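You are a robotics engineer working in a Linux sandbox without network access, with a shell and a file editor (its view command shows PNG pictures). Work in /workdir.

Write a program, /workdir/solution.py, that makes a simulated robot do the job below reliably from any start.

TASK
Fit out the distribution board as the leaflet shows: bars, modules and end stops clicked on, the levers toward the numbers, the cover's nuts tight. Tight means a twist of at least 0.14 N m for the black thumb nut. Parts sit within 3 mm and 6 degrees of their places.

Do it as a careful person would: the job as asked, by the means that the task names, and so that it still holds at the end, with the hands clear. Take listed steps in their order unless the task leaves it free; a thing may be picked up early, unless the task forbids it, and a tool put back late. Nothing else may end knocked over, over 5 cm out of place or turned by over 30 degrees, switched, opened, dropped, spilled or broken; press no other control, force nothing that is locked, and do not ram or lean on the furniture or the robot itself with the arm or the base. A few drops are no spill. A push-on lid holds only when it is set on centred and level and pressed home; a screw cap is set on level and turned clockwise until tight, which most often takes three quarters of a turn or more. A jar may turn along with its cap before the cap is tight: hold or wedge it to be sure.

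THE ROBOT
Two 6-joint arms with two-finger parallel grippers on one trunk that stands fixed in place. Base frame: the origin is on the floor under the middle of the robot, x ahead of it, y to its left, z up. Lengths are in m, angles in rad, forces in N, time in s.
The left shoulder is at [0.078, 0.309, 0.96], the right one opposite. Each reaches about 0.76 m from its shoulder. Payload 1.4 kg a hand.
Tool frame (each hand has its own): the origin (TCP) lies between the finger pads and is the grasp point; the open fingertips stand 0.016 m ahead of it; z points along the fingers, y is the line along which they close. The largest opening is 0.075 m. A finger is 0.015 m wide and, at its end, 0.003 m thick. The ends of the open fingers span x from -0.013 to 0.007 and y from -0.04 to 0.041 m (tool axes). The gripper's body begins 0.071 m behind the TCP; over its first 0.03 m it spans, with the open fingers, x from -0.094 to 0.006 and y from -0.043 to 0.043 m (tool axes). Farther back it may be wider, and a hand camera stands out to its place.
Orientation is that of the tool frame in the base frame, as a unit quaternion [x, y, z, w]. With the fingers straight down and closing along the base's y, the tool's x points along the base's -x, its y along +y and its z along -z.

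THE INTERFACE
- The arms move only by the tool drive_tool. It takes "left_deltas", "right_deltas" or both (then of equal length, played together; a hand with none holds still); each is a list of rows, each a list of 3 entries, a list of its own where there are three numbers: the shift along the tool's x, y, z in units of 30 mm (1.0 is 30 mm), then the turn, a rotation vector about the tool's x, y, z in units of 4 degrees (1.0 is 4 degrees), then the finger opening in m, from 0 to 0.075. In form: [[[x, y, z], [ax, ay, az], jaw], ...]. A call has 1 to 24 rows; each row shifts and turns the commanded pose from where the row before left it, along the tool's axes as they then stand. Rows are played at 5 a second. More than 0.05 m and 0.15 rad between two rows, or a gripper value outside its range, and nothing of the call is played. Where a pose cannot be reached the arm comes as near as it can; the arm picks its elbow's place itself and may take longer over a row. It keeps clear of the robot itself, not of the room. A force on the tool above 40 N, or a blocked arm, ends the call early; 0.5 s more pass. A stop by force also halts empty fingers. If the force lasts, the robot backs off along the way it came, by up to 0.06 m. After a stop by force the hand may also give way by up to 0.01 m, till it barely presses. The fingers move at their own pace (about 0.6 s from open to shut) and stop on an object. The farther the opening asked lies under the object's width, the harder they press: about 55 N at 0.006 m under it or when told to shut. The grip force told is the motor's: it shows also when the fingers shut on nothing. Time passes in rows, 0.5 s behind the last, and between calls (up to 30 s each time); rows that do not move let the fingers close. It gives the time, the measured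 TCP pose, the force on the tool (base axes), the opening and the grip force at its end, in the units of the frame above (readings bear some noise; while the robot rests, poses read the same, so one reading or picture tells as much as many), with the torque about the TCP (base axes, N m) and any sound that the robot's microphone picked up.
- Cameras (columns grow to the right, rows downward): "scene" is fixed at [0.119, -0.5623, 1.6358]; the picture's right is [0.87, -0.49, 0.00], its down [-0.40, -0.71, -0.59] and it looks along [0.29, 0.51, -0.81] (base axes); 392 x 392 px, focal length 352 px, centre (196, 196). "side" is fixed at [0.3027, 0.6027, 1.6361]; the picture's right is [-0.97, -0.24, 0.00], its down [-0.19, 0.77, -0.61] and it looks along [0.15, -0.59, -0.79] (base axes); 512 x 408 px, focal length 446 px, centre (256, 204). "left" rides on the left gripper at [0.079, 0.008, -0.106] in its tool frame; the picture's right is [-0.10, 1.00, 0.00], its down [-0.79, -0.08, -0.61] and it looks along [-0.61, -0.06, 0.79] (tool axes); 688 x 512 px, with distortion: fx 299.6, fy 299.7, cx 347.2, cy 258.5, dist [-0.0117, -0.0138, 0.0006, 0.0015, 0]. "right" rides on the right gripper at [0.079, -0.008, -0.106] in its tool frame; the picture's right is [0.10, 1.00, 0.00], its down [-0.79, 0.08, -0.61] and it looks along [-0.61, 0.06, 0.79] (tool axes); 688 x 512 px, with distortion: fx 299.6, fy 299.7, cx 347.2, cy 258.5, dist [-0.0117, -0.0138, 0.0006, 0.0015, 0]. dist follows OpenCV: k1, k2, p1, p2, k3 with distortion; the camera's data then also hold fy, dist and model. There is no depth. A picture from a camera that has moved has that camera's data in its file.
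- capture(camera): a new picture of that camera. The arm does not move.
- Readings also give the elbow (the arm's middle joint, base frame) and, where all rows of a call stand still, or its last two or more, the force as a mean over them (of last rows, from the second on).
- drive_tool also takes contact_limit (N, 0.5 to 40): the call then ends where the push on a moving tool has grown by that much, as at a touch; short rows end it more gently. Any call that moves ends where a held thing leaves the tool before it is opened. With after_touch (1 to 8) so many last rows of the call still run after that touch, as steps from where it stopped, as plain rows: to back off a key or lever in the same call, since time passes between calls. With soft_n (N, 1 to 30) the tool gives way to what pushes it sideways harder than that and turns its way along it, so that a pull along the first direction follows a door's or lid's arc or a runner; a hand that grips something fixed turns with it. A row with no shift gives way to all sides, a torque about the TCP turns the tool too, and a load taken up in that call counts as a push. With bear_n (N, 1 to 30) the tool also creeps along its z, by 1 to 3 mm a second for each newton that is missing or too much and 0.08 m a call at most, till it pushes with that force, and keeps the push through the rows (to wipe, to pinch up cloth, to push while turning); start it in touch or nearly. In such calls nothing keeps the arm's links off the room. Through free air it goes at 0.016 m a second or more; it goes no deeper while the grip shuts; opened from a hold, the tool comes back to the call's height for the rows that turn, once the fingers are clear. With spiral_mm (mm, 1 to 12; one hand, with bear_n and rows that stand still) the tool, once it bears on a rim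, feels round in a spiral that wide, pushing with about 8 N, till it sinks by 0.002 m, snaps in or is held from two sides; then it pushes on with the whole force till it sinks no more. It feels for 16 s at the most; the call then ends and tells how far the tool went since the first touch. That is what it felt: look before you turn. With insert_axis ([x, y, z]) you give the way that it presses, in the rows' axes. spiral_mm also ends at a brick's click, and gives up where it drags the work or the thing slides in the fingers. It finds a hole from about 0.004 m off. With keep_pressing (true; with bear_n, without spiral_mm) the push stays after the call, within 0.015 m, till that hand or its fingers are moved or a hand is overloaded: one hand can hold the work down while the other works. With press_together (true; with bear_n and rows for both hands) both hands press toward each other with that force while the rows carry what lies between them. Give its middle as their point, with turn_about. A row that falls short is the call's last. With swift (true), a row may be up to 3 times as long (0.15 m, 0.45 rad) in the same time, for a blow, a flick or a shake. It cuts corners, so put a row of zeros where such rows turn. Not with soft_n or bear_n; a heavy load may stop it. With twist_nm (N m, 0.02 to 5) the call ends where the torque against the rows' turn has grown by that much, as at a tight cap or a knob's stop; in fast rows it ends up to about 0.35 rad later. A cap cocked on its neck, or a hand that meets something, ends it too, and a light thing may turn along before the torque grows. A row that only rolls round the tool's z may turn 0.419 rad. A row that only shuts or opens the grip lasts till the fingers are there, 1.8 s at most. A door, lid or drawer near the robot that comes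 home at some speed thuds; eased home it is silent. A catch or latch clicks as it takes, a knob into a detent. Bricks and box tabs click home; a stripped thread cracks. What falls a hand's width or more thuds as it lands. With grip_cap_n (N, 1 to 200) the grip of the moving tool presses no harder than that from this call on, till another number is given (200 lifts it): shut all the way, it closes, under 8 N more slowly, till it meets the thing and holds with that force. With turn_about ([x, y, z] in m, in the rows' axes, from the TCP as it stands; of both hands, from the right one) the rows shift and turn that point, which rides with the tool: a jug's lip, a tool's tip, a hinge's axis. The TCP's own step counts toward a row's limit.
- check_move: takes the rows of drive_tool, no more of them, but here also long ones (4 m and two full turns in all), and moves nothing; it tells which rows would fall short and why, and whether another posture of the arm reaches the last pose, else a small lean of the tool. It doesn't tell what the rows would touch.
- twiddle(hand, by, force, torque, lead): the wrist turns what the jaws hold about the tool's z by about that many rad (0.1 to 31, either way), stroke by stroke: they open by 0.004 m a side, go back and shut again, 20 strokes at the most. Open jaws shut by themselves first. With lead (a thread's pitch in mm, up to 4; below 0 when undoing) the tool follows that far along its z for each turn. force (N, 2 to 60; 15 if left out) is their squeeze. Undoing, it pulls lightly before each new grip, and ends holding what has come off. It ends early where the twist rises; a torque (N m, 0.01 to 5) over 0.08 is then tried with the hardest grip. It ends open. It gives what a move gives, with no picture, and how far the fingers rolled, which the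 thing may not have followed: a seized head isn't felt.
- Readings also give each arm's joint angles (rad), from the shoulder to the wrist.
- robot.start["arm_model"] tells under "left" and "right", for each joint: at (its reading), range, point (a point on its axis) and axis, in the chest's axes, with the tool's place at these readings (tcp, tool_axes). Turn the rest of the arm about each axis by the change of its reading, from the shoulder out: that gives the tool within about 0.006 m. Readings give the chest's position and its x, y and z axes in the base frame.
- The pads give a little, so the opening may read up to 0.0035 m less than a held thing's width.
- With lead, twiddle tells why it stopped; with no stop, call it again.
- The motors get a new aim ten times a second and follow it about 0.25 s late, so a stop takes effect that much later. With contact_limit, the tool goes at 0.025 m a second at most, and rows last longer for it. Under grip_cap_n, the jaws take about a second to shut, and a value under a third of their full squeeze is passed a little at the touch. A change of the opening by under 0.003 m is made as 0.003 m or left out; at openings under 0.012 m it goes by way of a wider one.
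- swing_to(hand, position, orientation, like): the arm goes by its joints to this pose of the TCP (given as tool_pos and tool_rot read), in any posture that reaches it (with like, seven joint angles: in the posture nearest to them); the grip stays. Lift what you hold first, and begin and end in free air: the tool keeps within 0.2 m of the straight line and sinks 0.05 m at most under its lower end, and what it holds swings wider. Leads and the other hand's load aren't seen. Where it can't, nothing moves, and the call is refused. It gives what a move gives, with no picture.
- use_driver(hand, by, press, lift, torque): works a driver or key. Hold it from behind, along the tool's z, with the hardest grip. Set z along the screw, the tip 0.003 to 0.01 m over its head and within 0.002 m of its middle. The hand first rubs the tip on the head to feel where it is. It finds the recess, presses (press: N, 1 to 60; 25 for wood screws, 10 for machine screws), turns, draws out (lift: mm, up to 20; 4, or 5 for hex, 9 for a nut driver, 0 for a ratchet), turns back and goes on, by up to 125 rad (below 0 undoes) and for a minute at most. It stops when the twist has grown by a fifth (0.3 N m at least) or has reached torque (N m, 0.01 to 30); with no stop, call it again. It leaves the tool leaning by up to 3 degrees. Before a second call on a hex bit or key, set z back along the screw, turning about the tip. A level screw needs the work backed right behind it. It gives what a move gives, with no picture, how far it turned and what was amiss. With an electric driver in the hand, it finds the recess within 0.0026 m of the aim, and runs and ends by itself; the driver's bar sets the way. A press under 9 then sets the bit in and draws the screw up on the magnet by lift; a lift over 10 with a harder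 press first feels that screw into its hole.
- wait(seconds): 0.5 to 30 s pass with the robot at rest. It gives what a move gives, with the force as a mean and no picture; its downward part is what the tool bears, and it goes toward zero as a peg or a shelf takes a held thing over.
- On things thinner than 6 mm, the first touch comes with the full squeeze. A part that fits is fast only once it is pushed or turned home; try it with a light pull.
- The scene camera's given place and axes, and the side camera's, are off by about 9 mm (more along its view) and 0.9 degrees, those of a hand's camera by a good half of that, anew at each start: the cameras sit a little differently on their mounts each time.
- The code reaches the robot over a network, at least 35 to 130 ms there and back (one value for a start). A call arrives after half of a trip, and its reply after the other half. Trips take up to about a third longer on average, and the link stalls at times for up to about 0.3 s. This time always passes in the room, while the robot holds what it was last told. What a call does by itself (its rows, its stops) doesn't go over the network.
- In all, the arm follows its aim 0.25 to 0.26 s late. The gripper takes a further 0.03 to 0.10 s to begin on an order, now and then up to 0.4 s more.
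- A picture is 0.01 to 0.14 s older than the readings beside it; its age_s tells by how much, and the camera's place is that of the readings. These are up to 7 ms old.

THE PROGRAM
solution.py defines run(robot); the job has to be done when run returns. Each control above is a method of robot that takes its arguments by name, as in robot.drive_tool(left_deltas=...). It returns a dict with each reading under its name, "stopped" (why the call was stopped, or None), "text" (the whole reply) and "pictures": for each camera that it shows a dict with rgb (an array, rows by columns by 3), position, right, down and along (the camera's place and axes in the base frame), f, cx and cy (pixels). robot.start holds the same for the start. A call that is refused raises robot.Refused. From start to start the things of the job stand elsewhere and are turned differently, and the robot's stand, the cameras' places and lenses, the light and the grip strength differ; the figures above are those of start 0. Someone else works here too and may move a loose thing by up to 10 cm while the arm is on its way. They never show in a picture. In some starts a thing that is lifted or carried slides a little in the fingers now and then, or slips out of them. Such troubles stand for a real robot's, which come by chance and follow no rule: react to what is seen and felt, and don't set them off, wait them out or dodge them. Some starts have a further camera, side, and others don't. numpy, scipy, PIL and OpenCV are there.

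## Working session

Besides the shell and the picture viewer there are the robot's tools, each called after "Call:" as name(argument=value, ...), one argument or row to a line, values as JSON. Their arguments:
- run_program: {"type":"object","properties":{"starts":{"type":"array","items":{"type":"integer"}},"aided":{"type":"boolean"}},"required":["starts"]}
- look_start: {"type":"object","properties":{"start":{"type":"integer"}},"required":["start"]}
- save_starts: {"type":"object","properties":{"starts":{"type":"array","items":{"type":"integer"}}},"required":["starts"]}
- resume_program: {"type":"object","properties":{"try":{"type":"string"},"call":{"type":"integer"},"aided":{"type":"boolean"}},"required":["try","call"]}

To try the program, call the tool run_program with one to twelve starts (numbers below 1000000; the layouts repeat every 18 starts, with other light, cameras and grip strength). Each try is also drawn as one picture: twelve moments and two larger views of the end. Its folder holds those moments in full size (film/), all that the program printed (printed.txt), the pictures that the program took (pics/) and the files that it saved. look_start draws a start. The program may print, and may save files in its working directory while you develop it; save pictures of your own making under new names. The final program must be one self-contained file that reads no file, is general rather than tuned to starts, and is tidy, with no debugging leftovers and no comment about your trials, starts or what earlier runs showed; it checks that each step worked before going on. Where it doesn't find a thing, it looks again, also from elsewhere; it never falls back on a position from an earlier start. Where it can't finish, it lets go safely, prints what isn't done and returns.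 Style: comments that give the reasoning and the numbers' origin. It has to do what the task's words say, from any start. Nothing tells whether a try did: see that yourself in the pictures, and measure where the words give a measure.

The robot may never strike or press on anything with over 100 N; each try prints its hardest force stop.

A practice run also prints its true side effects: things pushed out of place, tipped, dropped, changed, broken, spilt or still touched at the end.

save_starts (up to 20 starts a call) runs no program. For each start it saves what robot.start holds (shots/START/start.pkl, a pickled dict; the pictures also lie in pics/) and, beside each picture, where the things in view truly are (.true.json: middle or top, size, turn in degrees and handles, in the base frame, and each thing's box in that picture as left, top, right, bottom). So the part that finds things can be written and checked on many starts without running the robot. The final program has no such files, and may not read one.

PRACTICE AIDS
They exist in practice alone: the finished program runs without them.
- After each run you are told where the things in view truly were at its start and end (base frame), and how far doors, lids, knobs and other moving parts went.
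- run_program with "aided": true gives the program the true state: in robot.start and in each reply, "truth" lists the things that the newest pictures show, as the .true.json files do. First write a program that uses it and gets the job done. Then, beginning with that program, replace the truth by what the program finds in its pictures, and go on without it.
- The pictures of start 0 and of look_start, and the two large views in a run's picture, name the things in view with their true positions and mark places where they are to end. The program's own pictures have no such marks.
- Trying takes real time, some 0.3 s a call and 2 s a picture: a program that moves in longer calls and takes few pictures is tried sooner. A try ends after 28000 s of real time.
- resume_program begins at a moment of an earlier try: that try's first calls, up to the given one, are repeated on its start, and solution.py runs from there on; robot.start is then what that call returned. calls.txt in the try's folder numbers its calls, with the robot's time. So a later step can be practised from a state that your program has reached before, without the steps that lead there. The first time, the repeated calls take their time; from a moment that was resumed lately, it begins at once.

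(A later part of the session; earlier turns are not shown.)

```bash
cd /workdir; cat src/n_actions.py
```

```text
# ---------------------------------------------------------------------------
# Taking, moving and setting down
# ---------------------------------------------------------------------------
HOME = np.array([-0.5, 0.1, 1.68, 1.35, 1.58, -0.3])  # beside the table, out of the other arm's way
SQUEEZE = 10 * MM  # the jaws are told so much under a thing's width; from 6 mm on that gives the full grip


def look(scene, arm):
    """A new picture, which corrects the arm's calibration and tells how its load sits."""
    view = scene.view(arm)
    found = scene.anchor(view)
    if DEBUG: print('   anchor %.2f/%d' % (found.score, found.count), found.twist[:3] / MM, found.twist[3:] / DEG)
    if arm.held:
        scene.locate_held(view)
    if DEBUG: debug_picture(scene, view)
    return view


def obstacles_for(scene, arm):
    return scene.others(arm.held) + arm.other.bodies()


def travel(scene, arm, T):
    if arm.adrift:
        arm.regain_track()
    arm.follow(route(arm, T, obstacles_for(scene, arm)))


def hover(scene, arm, T):
    """Go to where the hand is just clear above the pose T, and look."""
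    go_home(scene, arm.other)
    travel(scene, arm, above(arm, T, obstacles_for(scene, arm)))
    return look(scene, arm)


def go_home(scene, arm):
    if norm(arm.q - HOME) > 0.15:
        travel(scene, arm, scene.calibration.tool(arm.side, HOME))


def rise(scene, arm):
    """Go straight up until hand and load are clear."""
    arm.follow(arm.line(above(arm, arm.tool(), obstacles_for(scene, arm)), 8 * MM))


def descend(arm, T, careful=False):
    """Come straight down to a pose, after moving over it."""
    over = raised(arm, T, max(0.0, apply(arm.tool(), PAD)[2] - apply(T, PAD)[2]))
    if careful:
        arm.settle(over, 0.8 * MM, tries=3)
    arm.follow(arm.line(over, 8 * MM) * (not careful) + arm.line(T, 8 * MM, over), free=False)


def differ(A, B, shift, turn):
    """Whether two poses are more than so many mm or degrees apart."""
    way = twist_between(A, B)
    return norm(way[:3]) > shift * MM or norm(way[3:]) > turn * DEG


def find_again(scene, view, thing, doubt=3.0):
    """Measure a thing from close by. Gives whether it is still near enough to where the plan had it."""
    before = thing.T
    if colour_match(view, thing, scene.others(thing))[1] < 0.2:  # it is hidden from here
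        return True
    if scene.locate(view, thing, doubt, 1.3 * doubt) < (0.9 if doubt > 2 else 0.7) and scene.locate(view, thing, 10, 15) < 1.25:
        scene.things.remove(thing)
        raise Trouble("the %s is not where it was" % thing.kind.name)
    return not differ(before, thing.T, 6, 7)


def grip(arm, thing, step):
    """Shut the jaws. Gives whether they hold something of the right width; the pads give by up to 3.5 mm."""
    arm.set_jaw(max(0.0, step.width - SQUEEZE))
    if DEBUG: print('   closed %.1f on %.1f' % (arm.width / MM, step.width / MM), 'miss', (inv(thing.T @ step.grasp @ leaning(step.lean)) @ arm.tool())[:3, 3] / MM)
    if not -4 * MM < arm.width - step.width < 3 * MM:
        arm.set_jaw(step.width + step.room)
        return False
    # The flat jaws have turned the thing square to them and pushed it to their middle.
    held = inv(arm.tool()) @ thing.T
    across, pads = held[:3, :3] @ step.grasp[:3, 1], apply(held @ step.grasp, PAD)
    turn = unit(cross(across, Y)) * math.acos(min(1.0, across[1]))
    arm.held, arm.grip = thing, twisted(held, np.concatenate([-pads[1] * Y, turn]), pads)
    arm.first_grip, arm.grip_doubt, arm.most_shown = arm.grip, 2.5 if step.lean else 0.8 if thing.flat else 1.5, 0.0
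    arm.holding, arm.closed, thing.flat = step.width, arm.width, False
    return True


def let_go(arm, room):
    arm.held = None
    arm.set_jaw(arm.holding + room)


def pick(scene, thing, step, *_):
    arm, grasp = step.arm, step.grasp @ leaning(step.lean)
    arm.jaw = min(step.width + step.room, WIDE_OPEN)
    if not find_again(scene, hover(scene, arm, thing.T @ grasp), thing):
        return
    descend(arm, thing.T @ grasp, step.room < AMPLE_ROOM or step.lean or not thing.flat)
    if not find_again(scene, look(scene, arm), thing, 1.5):
        rise(scene, arm)
        return
    T = thing.T @ grasp
    arm.settle(T, 1.2 * MM, tries=5, height=0.7)
    miss = apply(arm.tool(), PAD) - apply(T, PAD)
    if miss[2] > 4.5 * MM or norm(miss) > 7 * MM:
        raise Trouble("the fingers do not get round the %s" % thing.kind.name)
    # For a flat thing the fingertips are let rest on the table, so that they get all of its height.
    if height_of(hand_at(arm.side, T, arm.jaw)) < 2.5 * MM:
        arm.follow([arm.motors(shifted(T, -1.5 * MM * Z))], free=False)
    if not grip(arm, thing, step):
        raise Trouble("the jaws have missed the %s" % thing.kind.name)
    rise(scene, arm)
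    look(scene, arm)


def set_down(scene, thing, step, *_):
    arm = step.arm
    hover(scene, arm, step.T @ inv(arm.grip))
    T = step.T @ inv(arm.grip)
    descend(arm, shifted(T, (lacking_height(hand_at(arm.side, T, arm.width)) - 2.5 * MM) * Z))
    let_go(arm, step.room)
    thing.T, thing.flat = step.T, True
    rise(scene, arm)
    find_again(scene, look(scene, arm), thing)


def hand_over(scene, thing, offer, take, *_):
    giver, taker = offer.arm, take.arm
    go_home(scene, taker)
    travel(scene, giver, offer.T @ offer.grasp)
    look(scene, giver)
    if differ(inv(offer.grasp), giver.grip, 4, 6):
        return
    taker.jaw = min(take.width + take.room, WIDE_OPEN)
    travel(scene, taker, thing.T @ take.grasp @ pose(-0.04 * Z))
    # The two arms' calibrations may disagree by some millimetres, so the taker goes by its own pictures.
    for back, doubt in ((0.018, 4.0), (0.0, 1.5)):
        view = look(scene, taker)
        if scene.locate(view, thing, doubt, 0.6 * doubt) < 1.0 and back:
            scene.locate_offered(view)
            if differ(inv(offer.grasp), giver.grip, 6, 6):
                return
        T = thing.T @ take.grasp
        start = T @ pose(apply(inv(T), taker.tool()[:3, 3])[2] * Z)
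        taker.follow(taker.line(start, 8 * MM) + taker.line(T @ pose(-back * Z), 8 * MM, start))
    taker.settle(T, 1.2 * MM, tries=3, height=1.0)
    taken = grip(taker, thing, take)
    leaver = giver if taken else taker
    if taken:
        let_go(giver, offer.room)
    leaver.follow(leaver.line(leaver.tool() @ pose(-0.04 * Z), 10 * MM))
    go_home(scene, leaver)
    if not taken:
        raise Trouble("the %s hand has missed the %s" % (taker.name, thing.kind.name))
    look(scene, taker)


def drag(scene, thing, step, *_):
    """Draw a thing along with a fingertip pressed on it: rubber holds better on the thing than that does on wood."""
    arm, shift = step.arm, step.T[:3, 3] - thing.T[:3, 3]
    arm.jaw = 0.0
    if not find_again(scene, hover(scene, arm, thing.T @ step.grasp), thing):
        return
    T = thing.T @ step.grasp
    descend(arm, T, True)
    force, tip = 6 * (0.4 * unit(shift) - Z), 16 * MM * Z
    path = arm.line(shifted(T, 1.1 * shift), 6 * MM, T)  # the thing lags by about a tenth
    commands = arm.lead([arm.q] * 2 + path + path[-1:] * 2)
    play({arm: [q + share * arm.push(q, force, tip) for q, share in zip(commands, [0.5] + [1] * (len(path) + 1) + [0.5, 0])]})
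    thing.T = step.T
    rise(scene, arm)
    view = look(scene, arm)
    scene.locate(view, thing, 10, 15)
    find_again(scene, view, thing)


# ---------------------------------------------------------------------------
# Fitting
# ---------------------------------------------------------------------------
# How far over its seat a part first meets its counterpart and how far down it is led before it is pressed (mm), how far
# aside it comes down past its neighbour (mm), how hard it is pressed (N), and whether it clicks. Clips take at about 14 N.
Fitting = namedtuple("Fitting", "depth lowest aside force clicks")


def fitting_of(thing):
    if thing.kind.name.endswith(" bar"):
        return Fitting(5.5, -2, 0.0, 22, True)
    return {ENTRY: Fitting(22, -2, 0.0, 8, False), BUSBAR: Fitting(7.4, -2, 0.0, 25, True), COVER: Fitting(14, -2, 0.0, 8, False),
            NUT: Fitting(4, 1.5, 0.0, 5, False), STOP: Fitting(5, -2, 2.5, 22, True)}.get(thing.shape, Fitting(5, -2, 4.0, 22, True))


def press(arm, force, point):
    """Push with what is in the hand and ease off again. Gives whether something clicked."""
    shares, more = (0.2, 0.4, 0.6, 0.8, 1, 1, 1, 0.6, 0.3, 0.1), arm.push(arm.q, force, point)
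    arm.heard = ""
    arm.lag.fade(len(shares), 0)
    play({arm: [arm.q + share * more for share in shares]})
    return bool(arm.heard)


class Search:
    """Where the way in may truly lie, as chances on a grid round the seat (mm). The camera tells distances worst, so
    the doubt is longest along its view. Each try that fails rules out its surroundings."""

    CELL, CATCH = 0.25, 1.2  # the parts find their way from so far off

    def __init__(self, ray):
        self.places = np.moveaxis(np.mgrid[-24:25, -24:25], 0, -1) * self.CELL
        level = unit(ray[:2])
        along, across = self.places @ level, self.places @ (level[1], -level[0])
        self.chance = np.exp(-0.5 * ((along / (0.8 + 1.2 * norm(unit(ray)[:2]))) ** 2 + across ** 2))
        self.heights, self.felt = along * ray[2] / max(norm(ray[:2]), 0.5 * abs(ray[2])), []

    def aim(self):
        chance = self.chance
        if self.felt:  # a part that meets the rim early is farther from the camera than it seemed
            chance = chance * np.exp(-0.5 * ((self.heights - np.median(self.felt)) / 1.2) ** 2)
        best = cv2.GaussianBlur(chance, (0, 0), 0.8 / self.CELL).argmax()
        return np.append(self.places.reshape(-1, 2)[best], 0) * MM

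    def tried(self, place, early):
        self.chance *= 1 - 0.8 * np.exp(-(np.linalg.norm(self.places - place, axis=2) / self.CATCH) ** 4)
        self.felt += [early] if -1.5 < early < 4 else []


def fit_in(scene, thing, step, *_):
    arm, seat, how = step.arm, step.T, fitting_of(thing)
    # Modules are set on from left to right, so their free side is the right; the end stops' is the outer one.
    outward = thing.shape is STOP and apply(inv(scene.base.T), seat[:3, 3])[1] > 0
    aside = how.aside * MM * scene.base.T[:3, 1] * (1 if outward else -1)

    def tool_at(offset, height):
        return shifted(seat, offset + height * MM * Z) @ inv(arm.grip)

    def miss():
        return (thing.T[:3, 3] - seat[:3, 3]) / MM

    # What has clicked on cannot be taken off again, so this is the time to make sure of its colour and its way round.
    if scene.reconsider([hover(scene, arm, tool_at(aside, 0))], thing, 0.15):
        arm.grip = arm.first_grip = inv(arm.tool()) @ thing.T
        return
    if differ(inv(step.grasp), arm.grip, 2.5, 4):
        return
    descend(arm, tool_at(aside, how.depth + 5), True)
    search = Search(thing.middle() - (arm.tool() @ arm.mount)[:3, 3])
    for attempt in range(12):
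        if attempt % (2 if how.clicks else 3) == 0:
            look(scene, arm)
            if differ(inv(step.grasp), arm.grip, 4, 8):
                rise(scene, arm)
                return
        aim, foot = search.aim(), arm.grip[:3, 3]
        over = tool_at(aim + aside / 4, how.depth + 3)
        if arm.settle(over, (0.9 if how.clicks else 0.6) * MM, foot, 4) > 5 * MM:
            raise Trouble("something is in the way of the %s" % thing.kind.name)
        if DEBUG: print('   hover', where(arm, seat))
        arm.follow(arm.line(tool_at(aim, how.lowest), 4 * MM, over), free=False)
        if DEBUG: print('   lowered', where(arm, seat), 'aim', (seat[:3, :3].T @ aim / MM)[:2].round(1))
        search.tried(miss()[:2], miss()[2] - how.depth)
        if how.clicks or miss()[2] < 7:
            # A module is leant on its neighbour meanwhile, which keeps it in its place on the rail.
            clicked = press(arm, -how.force * Z - 2.5 * unit(aside) * (how.aside > 3), foot)
            if DEBUG: print('   pressed', where(arm, seat), clicked)
            if clicked or not how.clicks and miss()[2] < 2 and norm(miss()) < 4.5:
                break
        arm.follow(arm.line(over, 6 * MM))
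    else:
        raise Trouble("the %s does not go in" % thing.kind.name)
    if thing.shape is NUT:
        catch_thread(arm, thing)
    let_go(arm, TIGHT_ROOM)
    thing.T = seat
    rise(scene, arm)
    score = scene.locate(look(scene, arm), thing, 2, 2)
    if DEBUG: print('   rests', (inv(seat) @ thing.T)[:3, 3] / MM, rotvec((inv(seat) @ thing.T)[:3, :3]) / DEG, '%.2f' % score)
    # A click says that a part is home. The others have to be seen there.
    if how.clicks or score > 0.9 and not differ(seat, thing.T, 3, 180 if thing.shape is NUT else 6):
        thing.T, thing.fitted = seat, True


ACTIONS = {"pick": pick, "set down": set_down, "offer": hand_over, "drag": drag, "fit": fit_in}


# ---------------------------------------------------------------------------
# Tightening the nuts. An upright hand hardly reaches the studs, so the hand
# may be tilted and then circles the nut.
# ---------------------------------------------------------------------------
NUT_WIDTH, NUT_ROOM = 22 * MM, 10 * MM
TURN_STEP = 7.2 * DEG
NUT_GRIP = 55  # N; the pads then slip round the nut at about 0.5 N m, which spares the thread
TIGHT = 0.22  # N m; a margin on the 0.14 asked for


def catch_thread(arm, nut):
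    """Turn a nut a little before it is let go, so that the fingers cannot lift it off again."""
    tools = [twisted(arm.tool(), np.concatenate([np.zeros(3), -k * TURN_STEP * Z]), nut.middle()) for k in range(1, 4)]
    with contextlib.suppress(Trouble):
        arm.follow([arm.motors(T) for T in tools], free=False)


def best_stroke(scene, nut, doubt):
    """An arm and its poses, in the nut's frame, for a long clockwise stroke with the hand as upright as it can be."""
    angles, options, obstacles = -np.arange(round(2 * math.pi / TURN_STEP)) * TURN_STEP, [], scene.others(nut)
    for tilt in np.arange(-50, 51, 10) * DEG:
        # A corner of a tilted fingertip comes lower, so such a hand grips higher.
        grasps = poses((10 + 2 * abs(tilt)) * MM * Z, turns(2, angles) @ ry(tilt) @ DOWN) @ pose(MM * X - PAD)
        tools = shifted(nut.T, (seat_of(scene, (0, 0, POST_TOP + 3))[2, 3] - nut.T[2, 3]) * Z) @ grasps
        for arm in scene.arms:
            room = arm.calibration.rough_motors(arm.side, tools)[1]
            good = [free > 0.15 and clearance(hand_at(arm.side, T, NUT_WIDTH + NUT_ROOM), obstacles, 2 * MM) > 1.5 * MM
                    for T, free in zip(tools, room)]
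            for first, count in itertools.product(range(len(angles)), range(5, 24, 2)):
                part = np.arange(first, first + count + 1) % len(angles)
                if all(good[k] for k in part):
                    cost = 13 / count + abs(tilt) + 6 * max(0, 0.45 - room[part].min()) ** 2 + doubt * np.random.random()
                    options.append((cost, arm, grasps[part]))
    if not options:
        raise Trouble("no hand can turn the nut")
    return min(options, key=lambda entry: entry[0])[1:]


def turn_once(arm, nut, stroke):
    """Grip the nut, turn it and let go. Gives whether it resisted, and how far it was turned."""
    path = [arm.motors(nut.T @ grasp) for grasp in stroke]
    if arm.settle(nut.T @ stroke[0], 1.5 * MM, tries=4, height=0.7) > 4 * MM:
        raise Trouble("the fingers do not get round the nut")
    try:
        arm.set_jaw(NUT_WIDTH - SQUEEZE, grip_cap_n=NUT_GRIP)
        if abs(arm.width - NUT_WIDTH) > 4 * MM:
            raise Trouble("the jaws have missed the nut")
        stopped = arm.follow(path[1:], free=False, twist_nm=TIGHT)["stopped"]
        reached = np.linalg.norm(path - arm.q, axis=1).argmin()
        if DEBUG: print('   * twist %.2f' % (arm.torque + cross(arm.tool()[:3, 3] - nut.middle(), arm.force))[2], reached, 'z %.2f' % ((nut.T[2, 3] - TABLE_Z) / MM - 70), 'hand', apply(inv(nut.T) @ arm.tool(), PAD) / MM, arm.force, 'w %.1f' % (arm.width / MM), truth_of(arm, nut, 'nut'))
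    finally:
        arm.set_jaw(NUT_WIDTH + NUT_ROOM, grip_cap_n=200)
    if arm.adrift:
        arm.regain_track()
    arm.follow(path[:max(reached, 1)][::-1])
    return "torque" in (stopped or ""), reached * TURN_STEP


def tighten(scene, nut, doubt):
    """Turn a nut down stroke by stroke until it stands firm."""
    arm, stroke = best_stroke(scene, nut, doubt)
    if DEBUG: print('PLAN stroke', arm.name, (len(stroke) - 1) * 7.2, 'tilt %.0f' % (math.acos(-stroke[0][2, 2]) / DEG))
    down = seat_of(scene, (0, 0, POST_TOP + 3))[2, 3]
    arm.jaw = NUT_WIDTH + NUT_ROOM
    hover(scene, arm, nut.T @ stroke[0])
    descend(arm, nut.T @ stroke[0], True)
    firm, strokes_left = 0, 2 * math.pi * (THREAD / PITCH + 3) / (TURN_STEP * (len(stroke) - 1))
    # Friction in the joints can pass for resistance once, so it has to be felt again, and more often while the count
    # of turns says that the nut is not yet down.
    while firm < (2 if nut.T[2, 3] < down + 0.3 * MM else 4):
        if strokes_left < 0:
            raise Trouble("the nut does not get tight")
        resisted, angle = turn_once(arm, nut, stroke)
        firm, strokes_left = (firm + 1) * resisted, strokes_left - 1
        nut.T = shifted(nut.T, -min(angle / (2 * math.pi) * PITCH * MM, nut.T[2, 3] - down) * Z)
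    rise(scene, arm)
    seen = Thing(nut.kind, shifted(nut.T, (down - nut.T[2, 3]) * Z))
    found = fit(look(scene, arm), [seen], scene.others(nut), TABLE, seen.middle(), spread((0.7, 0.7, 3), 0.5))
    if DEBUG: print('   * nut ends', found.twist[:3] / MM, '%.2f' % found.score)
    if found.twist[2] > 3 * MM:  # one picture tells its height to about 1.5 mm
        nut.T = shifted(seen.T, found.twist[2] * Z)
        raise Trouble("the nut is not down on the cover")
    nut.T = seen.T
```

```bash
cd /workdir; cat src/o_job.py; cat tmp/b1.py; cat solution.py
```

```text
# ---------------------------------------------------------------------------
# The job
# ---------------------------------------------------------------------------
# Joint angles, the same for both arms, from which the hands' cameras see the whole table from several sides.
SURVEY = np.array([(0.06, 0.34, 1.5, 1.37, 1.42, 0.03), (0.18, 0.58, 1.33, 1.1, 2.0, -1.75), (0.55, 0.41, 1.66, 0.84, 2.26, -1.88),
                   (0.38, 0.45, 1.45, 1.25, 1.6, 0.6), (0.08, 0.72, 1.19, 1.26, 0.9, 1.82), (-0.31, 0.68, 1.44, 0.73, 0.97, 1.93)])
MOST_TROUBLES, MOST_ACTIONS = 8, 30  # for one part


def move_both(scene, q):
    play({arm: [q, q] for arm in scene.arms})


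def calibrate_cameras(scene):
    for q in SURVEY:
        move_both(scene, q)
        shots = []
        for jaw in (WIDE_OPEN, 0.04, 0.012):
            for arm in scene.arms:
                arm.jaw = jaw
            play({arm: [q] * 3 for arm in scene.arms})
            shots.append([(arm.picture(), arm.width) for arm in scene.arms])
        with contextlib.suppress(Trouble):
            for arm, own in zip(scene.arms, zip(*shots)):
                calibrate_camera(arm, own)
            return
    raise Trouble("the hands' cameras do not show the fingers")


def survey(scene, vary=0.0):
    """Look over the whole table and find every loose thing. With `vary` (rad) it looks from other places."""
    views = []
    for q in SURVEY + vary * np.random.default_rng().uniform(-1, 1, SURVEY.shape):
        move_both(scene, q)
        views.append([scene.view(arm) for arm in scene.arms])
    move_both(scene, HOME)
    views = [view for k in (0, 3, 4, 2, 5, 1) for view in views[k]]  # those that show the base best come first
    first = not scene.fixtures
    if first:
        scene.calibrate(views)
    for view in views:
        scene.anchor(view)
    if first:
        scene.find_fixtures(views)
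    scene.find_things(views, tumbled=not first)
    if DEBUG: print('SURVEY', *['%s %s %s%.2f' % (t.kind.name, t.middle(), '' if t.flat else 'PROPPED ', t.score) for t in scene.things if not t.fitted], 'missing %s' % [k for k in KINDS if scene.missing(KINDS[k])], sep='\n  ')


def choose(scene, kind, seat):
    """The loose thing of a kind for a seat: the one in hand, else the leftmost for a seat on the left."""
    loose = [thing for thing in scene.things if thing.kind is kind and not thing.fitted]
    side = 1 if seat[1, 3] > scene.base.T[1, 3] else -1
    return max(loose, key=lambda thing: side * thing.middle()[1] + any(arm.held is thing for arm in scene.arms), default=None)


def advance(scene, thing, seat, doubt, park=False, away_from=None):
    """Do the next step that brings a thing nearer to its seat or, to park it, to a free place. Gives that step's verb."""
    if DEBUG: save_state('a%d' % scene.arms[0].robot.n, scene, scene.arms[0].robot)
    planner = Planner(scene, thing, doubt, away_from=away_from)
    steps, cost = planner.plan(seat, park)
    if not steps and not np.isfinite(planner.starts()[0]).any():
        steps = [step for step in [planner.drag()] if step]
        blocker = not steps and not park and blocker_of(scene, thing)
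        if blocker:
            put_aside(scene, blocker, doubt, thing)
            return "clear"
    if not steps:
        raise Trouble("there is no way to bring the %s to its seat" % thing.kind.name)
    if DEBUG: print('PLAN', thing.kind.name, show_steps(steps), '%.1f' % cost, 't=%.0f call %d cpu %.0f' % (scene.arms[0].robot.t, scene.arms[0].robot.n, time.process_time()))
    ACTIONS[steps[0].verb](scene, thing, *steps)
    return steps[0].verb


def put_aside(scene, thing, doubt, away_from=None):
    seat = seat_of(scene, dict(SEATS)[thing.kind.name])
    for _ in range(6):
        if advance(scene, thing, seat, doubt, True, away_from) == "set down" and thing.flat:
            return
    raise Trouble("the %s cannot be put aside" % thing.kind.name)


def in_the_way(scene, wanted):
    """A thing other than the wanted one that is in a hand or lies in the base; or None."""
    held = [arm.held for arm in scene.arms if arm.held]
    strays = [thing for thing in scene.things if not thing.fitted and thing.shape is not COVER and overlap(thing, scene.base) > 0.5]
    return next((thing for thing in held or strays if thing is not wanted), None)


def recover(scene):
    """After a trouble: forget what has been dropped and get the hands clear."""
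    for arm in scene.arms:
        if arm.has_lost():
            scene.things.remove(arm.held)
            arm.held = None
    for arm in scene.arms:
        with contextlib.suppress(Trouble):
            if height_of(arm.bodies()) < 0.08:
                rise(scene, arm)


def install(scene, kind, seat):
    """Bring one part to its seat, whatever happens on the way. Gives whether it is there."""
    thing, troubles, surveys = None, 0, 0
    for _ in range(MOST_ACTIONS):
        try:
            thing, doubt = thing if thing and thing.fitted else choose(scene, kind, seat), min(0.3 * troubles, 1.0)
            stray = in_the_way(scene, thing)
            if thing and thing.fitted:
                if thing.shape is NUT:
                    tighten(scene, thing, doubt)
                return True
            if stray:
                put_aside(scene, stray, doubt)
            elif thing:
                advance(scene, thing, seat, doubt)
            else:
                for arm in scene.arms:
                    go_home(scene, arm)
                survey(scene, min(0.08 * surveys, 0.16))
                surveys += 1
        except Trouble as trouble:
            print("%s: %s" % (kind.name, trouble))
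            troubles += 1
            recover(scene)
            if troubles % 3 == 0 and not any(arm.held for arm in scene.arms):  # perhaps things are not as believed
                scene.things = [known for known in scene.things if known.fitted]
        if troubles > MOST_TROUBLES or surveys > 4:
            break
    return False


def begin(scene):
    """Get to know the cameras, the arms and the table. Gives whether that worked."""
    for attempt in range(4):
        try:
            calibrate_cameras(scene)
            survey(scene, min(0.08 * attempt, 0.16))
            return True
        except Trouble as trouble:
            print("looking round: %s" % trouble)
    return False


def leave(scene):
    """Put down whatever is still in a hand, and take the hands away."""
    for arm in scene.arms:
        for doubt in (0.0, 0.5, 1.0):
            try:
                if arm.held:
                    put_aside(scene, arm.held, doubt)
                go_home(scene, arm)
            except Trouble as trouble:
                print("leaving: %s" % trouble)
                recover(scene)
        if arm.held:  # no set-down could be planned: lower it until it touches
            with contextlib.suppress(Trouble):
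                arm.follow(arm.line(shifted(arm.tool(), -(height_of(arm.bodies()) + 3 * MM) * Z), 8 * MM), False, contact_limit=12)
                let_go(arm, JAW_ROOM)
                rise(scene, arm)


def run(robot):
    scene, to_do = Scene(robot), list(SEATS)
    if begin(scene):
        while to_do and install(scene, KINDS[to_do[0][0]], seat_of(scene, to_do[0][1])):
            to_do.pop(0)
    leave(scene)
    print("Not done: %s." % ", ".join(name for name, _ in to_do) if to_do else "The board is fitted out and closed.")
exec(open('dev/head.txt').read())
import re
out=pickle.load(open('runs/042_start0/probe.pkl','rb'))
hit,free=[],[]
for path,text in out:
    m=re.search(r"\(row (\d+): ([^;]*);",text)
    if not m: free+=path[-3:]; continue
    k=int(m[1])-1
    if "robot's body" in m[2]:
        if k>0: hit.append(path[k]); free.append(path[k-1])
    else: free+=path[max(0,k-3):k]; 
hit,free=np.array(hit),np.array(free); print(len(hit),len(free))
from collections import Counter
print(Counter(re.search(r"\(row (\d+): ([^;]*);",t)[2] for p,t in out if '(row' in t))
im=np.full((900,1400,3),255,'u1')
for Q,c in((free,(0,160,0)),(hit,(0,0,255))):
    T,P,_=chain(-1,Q)
    for k,(j,ox) in enumerate(((3,0),(4,700))):
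        for p in P[:,j]:
            cv2.circle(im,(int(ox+100+(p[1]+0.3)*1300),int(400-p[0]*1300)),2,c,-1)
            cv2.circle(im,(int(ox+100+np.hypot(p[0],p[1])*1300),int(880-(p[2]-0.78)*1000)),2,c,-1)
for ox in(0,700):
    for v in np.arange(-.3,.11,.1): cv2.putText(im,'%.1f'%v,(int(ox+100+(v+0.3)*1300),440),0,.5,0)
    for v in np.arange(0,.31,.1): cv2.putText(im,'%.1f'%v,(ox+20,int(400-v*1300)),0,.5,0); cv2.putText(im,'%.1f'%v,(int(ox+100+v*1300),895),0,.5,0); cv2.putText(im,'%.1f'%(v+.8),(ox+20,int(880-(v+.02)*1000)),0,.5,0)
cv2.imwrite('tmp/a.png',im); pickle.dump((hit,free),open('tmp/body.pkl','wb'))
import sys; sys.path.insert(0,'/workdir/dev'); import build; lib=build.load(); globals().update({k:v for k,v in vars(lib).items() if not k.startswith('__')})
lib.DEBUG=0
@logged
def run(robot):
    cal,L,R=make_arms(robot)
    q0=np.array([-0.45,0.15,1.75,1.2,1.57,0.0]); q0[0]=0.45
    play({R:[q0]*3})
    rng=np.random.default_rng(int(robot.start['left_tool_pos'][0]*1e4)); out=[]; t0=time.time()
    aim0,cmd0=R.aim,R.command
    while len(out)<450:
        q=rng.uniform(LOWEST+.1,HIGHEST-.1); T,P,_=chain(-1,q)
        if not(0.18<T[0,3]<0.45 and -0.3<T[1,3]<0.25 and 0.745<T[2,3]<1.05 and T[2,2]<0.3 and -0.5<q[0]<2.0 and q[2]>0.5): continue
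        if min(P[3:5,0])>0.13 or max(P[3:5,1])<-0.3 or P[4,2]<0.8: continue
        path=[cmd0+(q-cmd0)*s for s in np.linspace(0.2,1,24)]
        R.aim=aim0; rows=R.rows(path,0.03)
        try: r=robot.check_move(right_deltas=rows)
        except robot.Refused as e: print('refused',e); continue
        out.append((path,r['text']))
        if len(out)<4: print(r)
    pickle.dump(out,open('probe.pkl','wb'))
```

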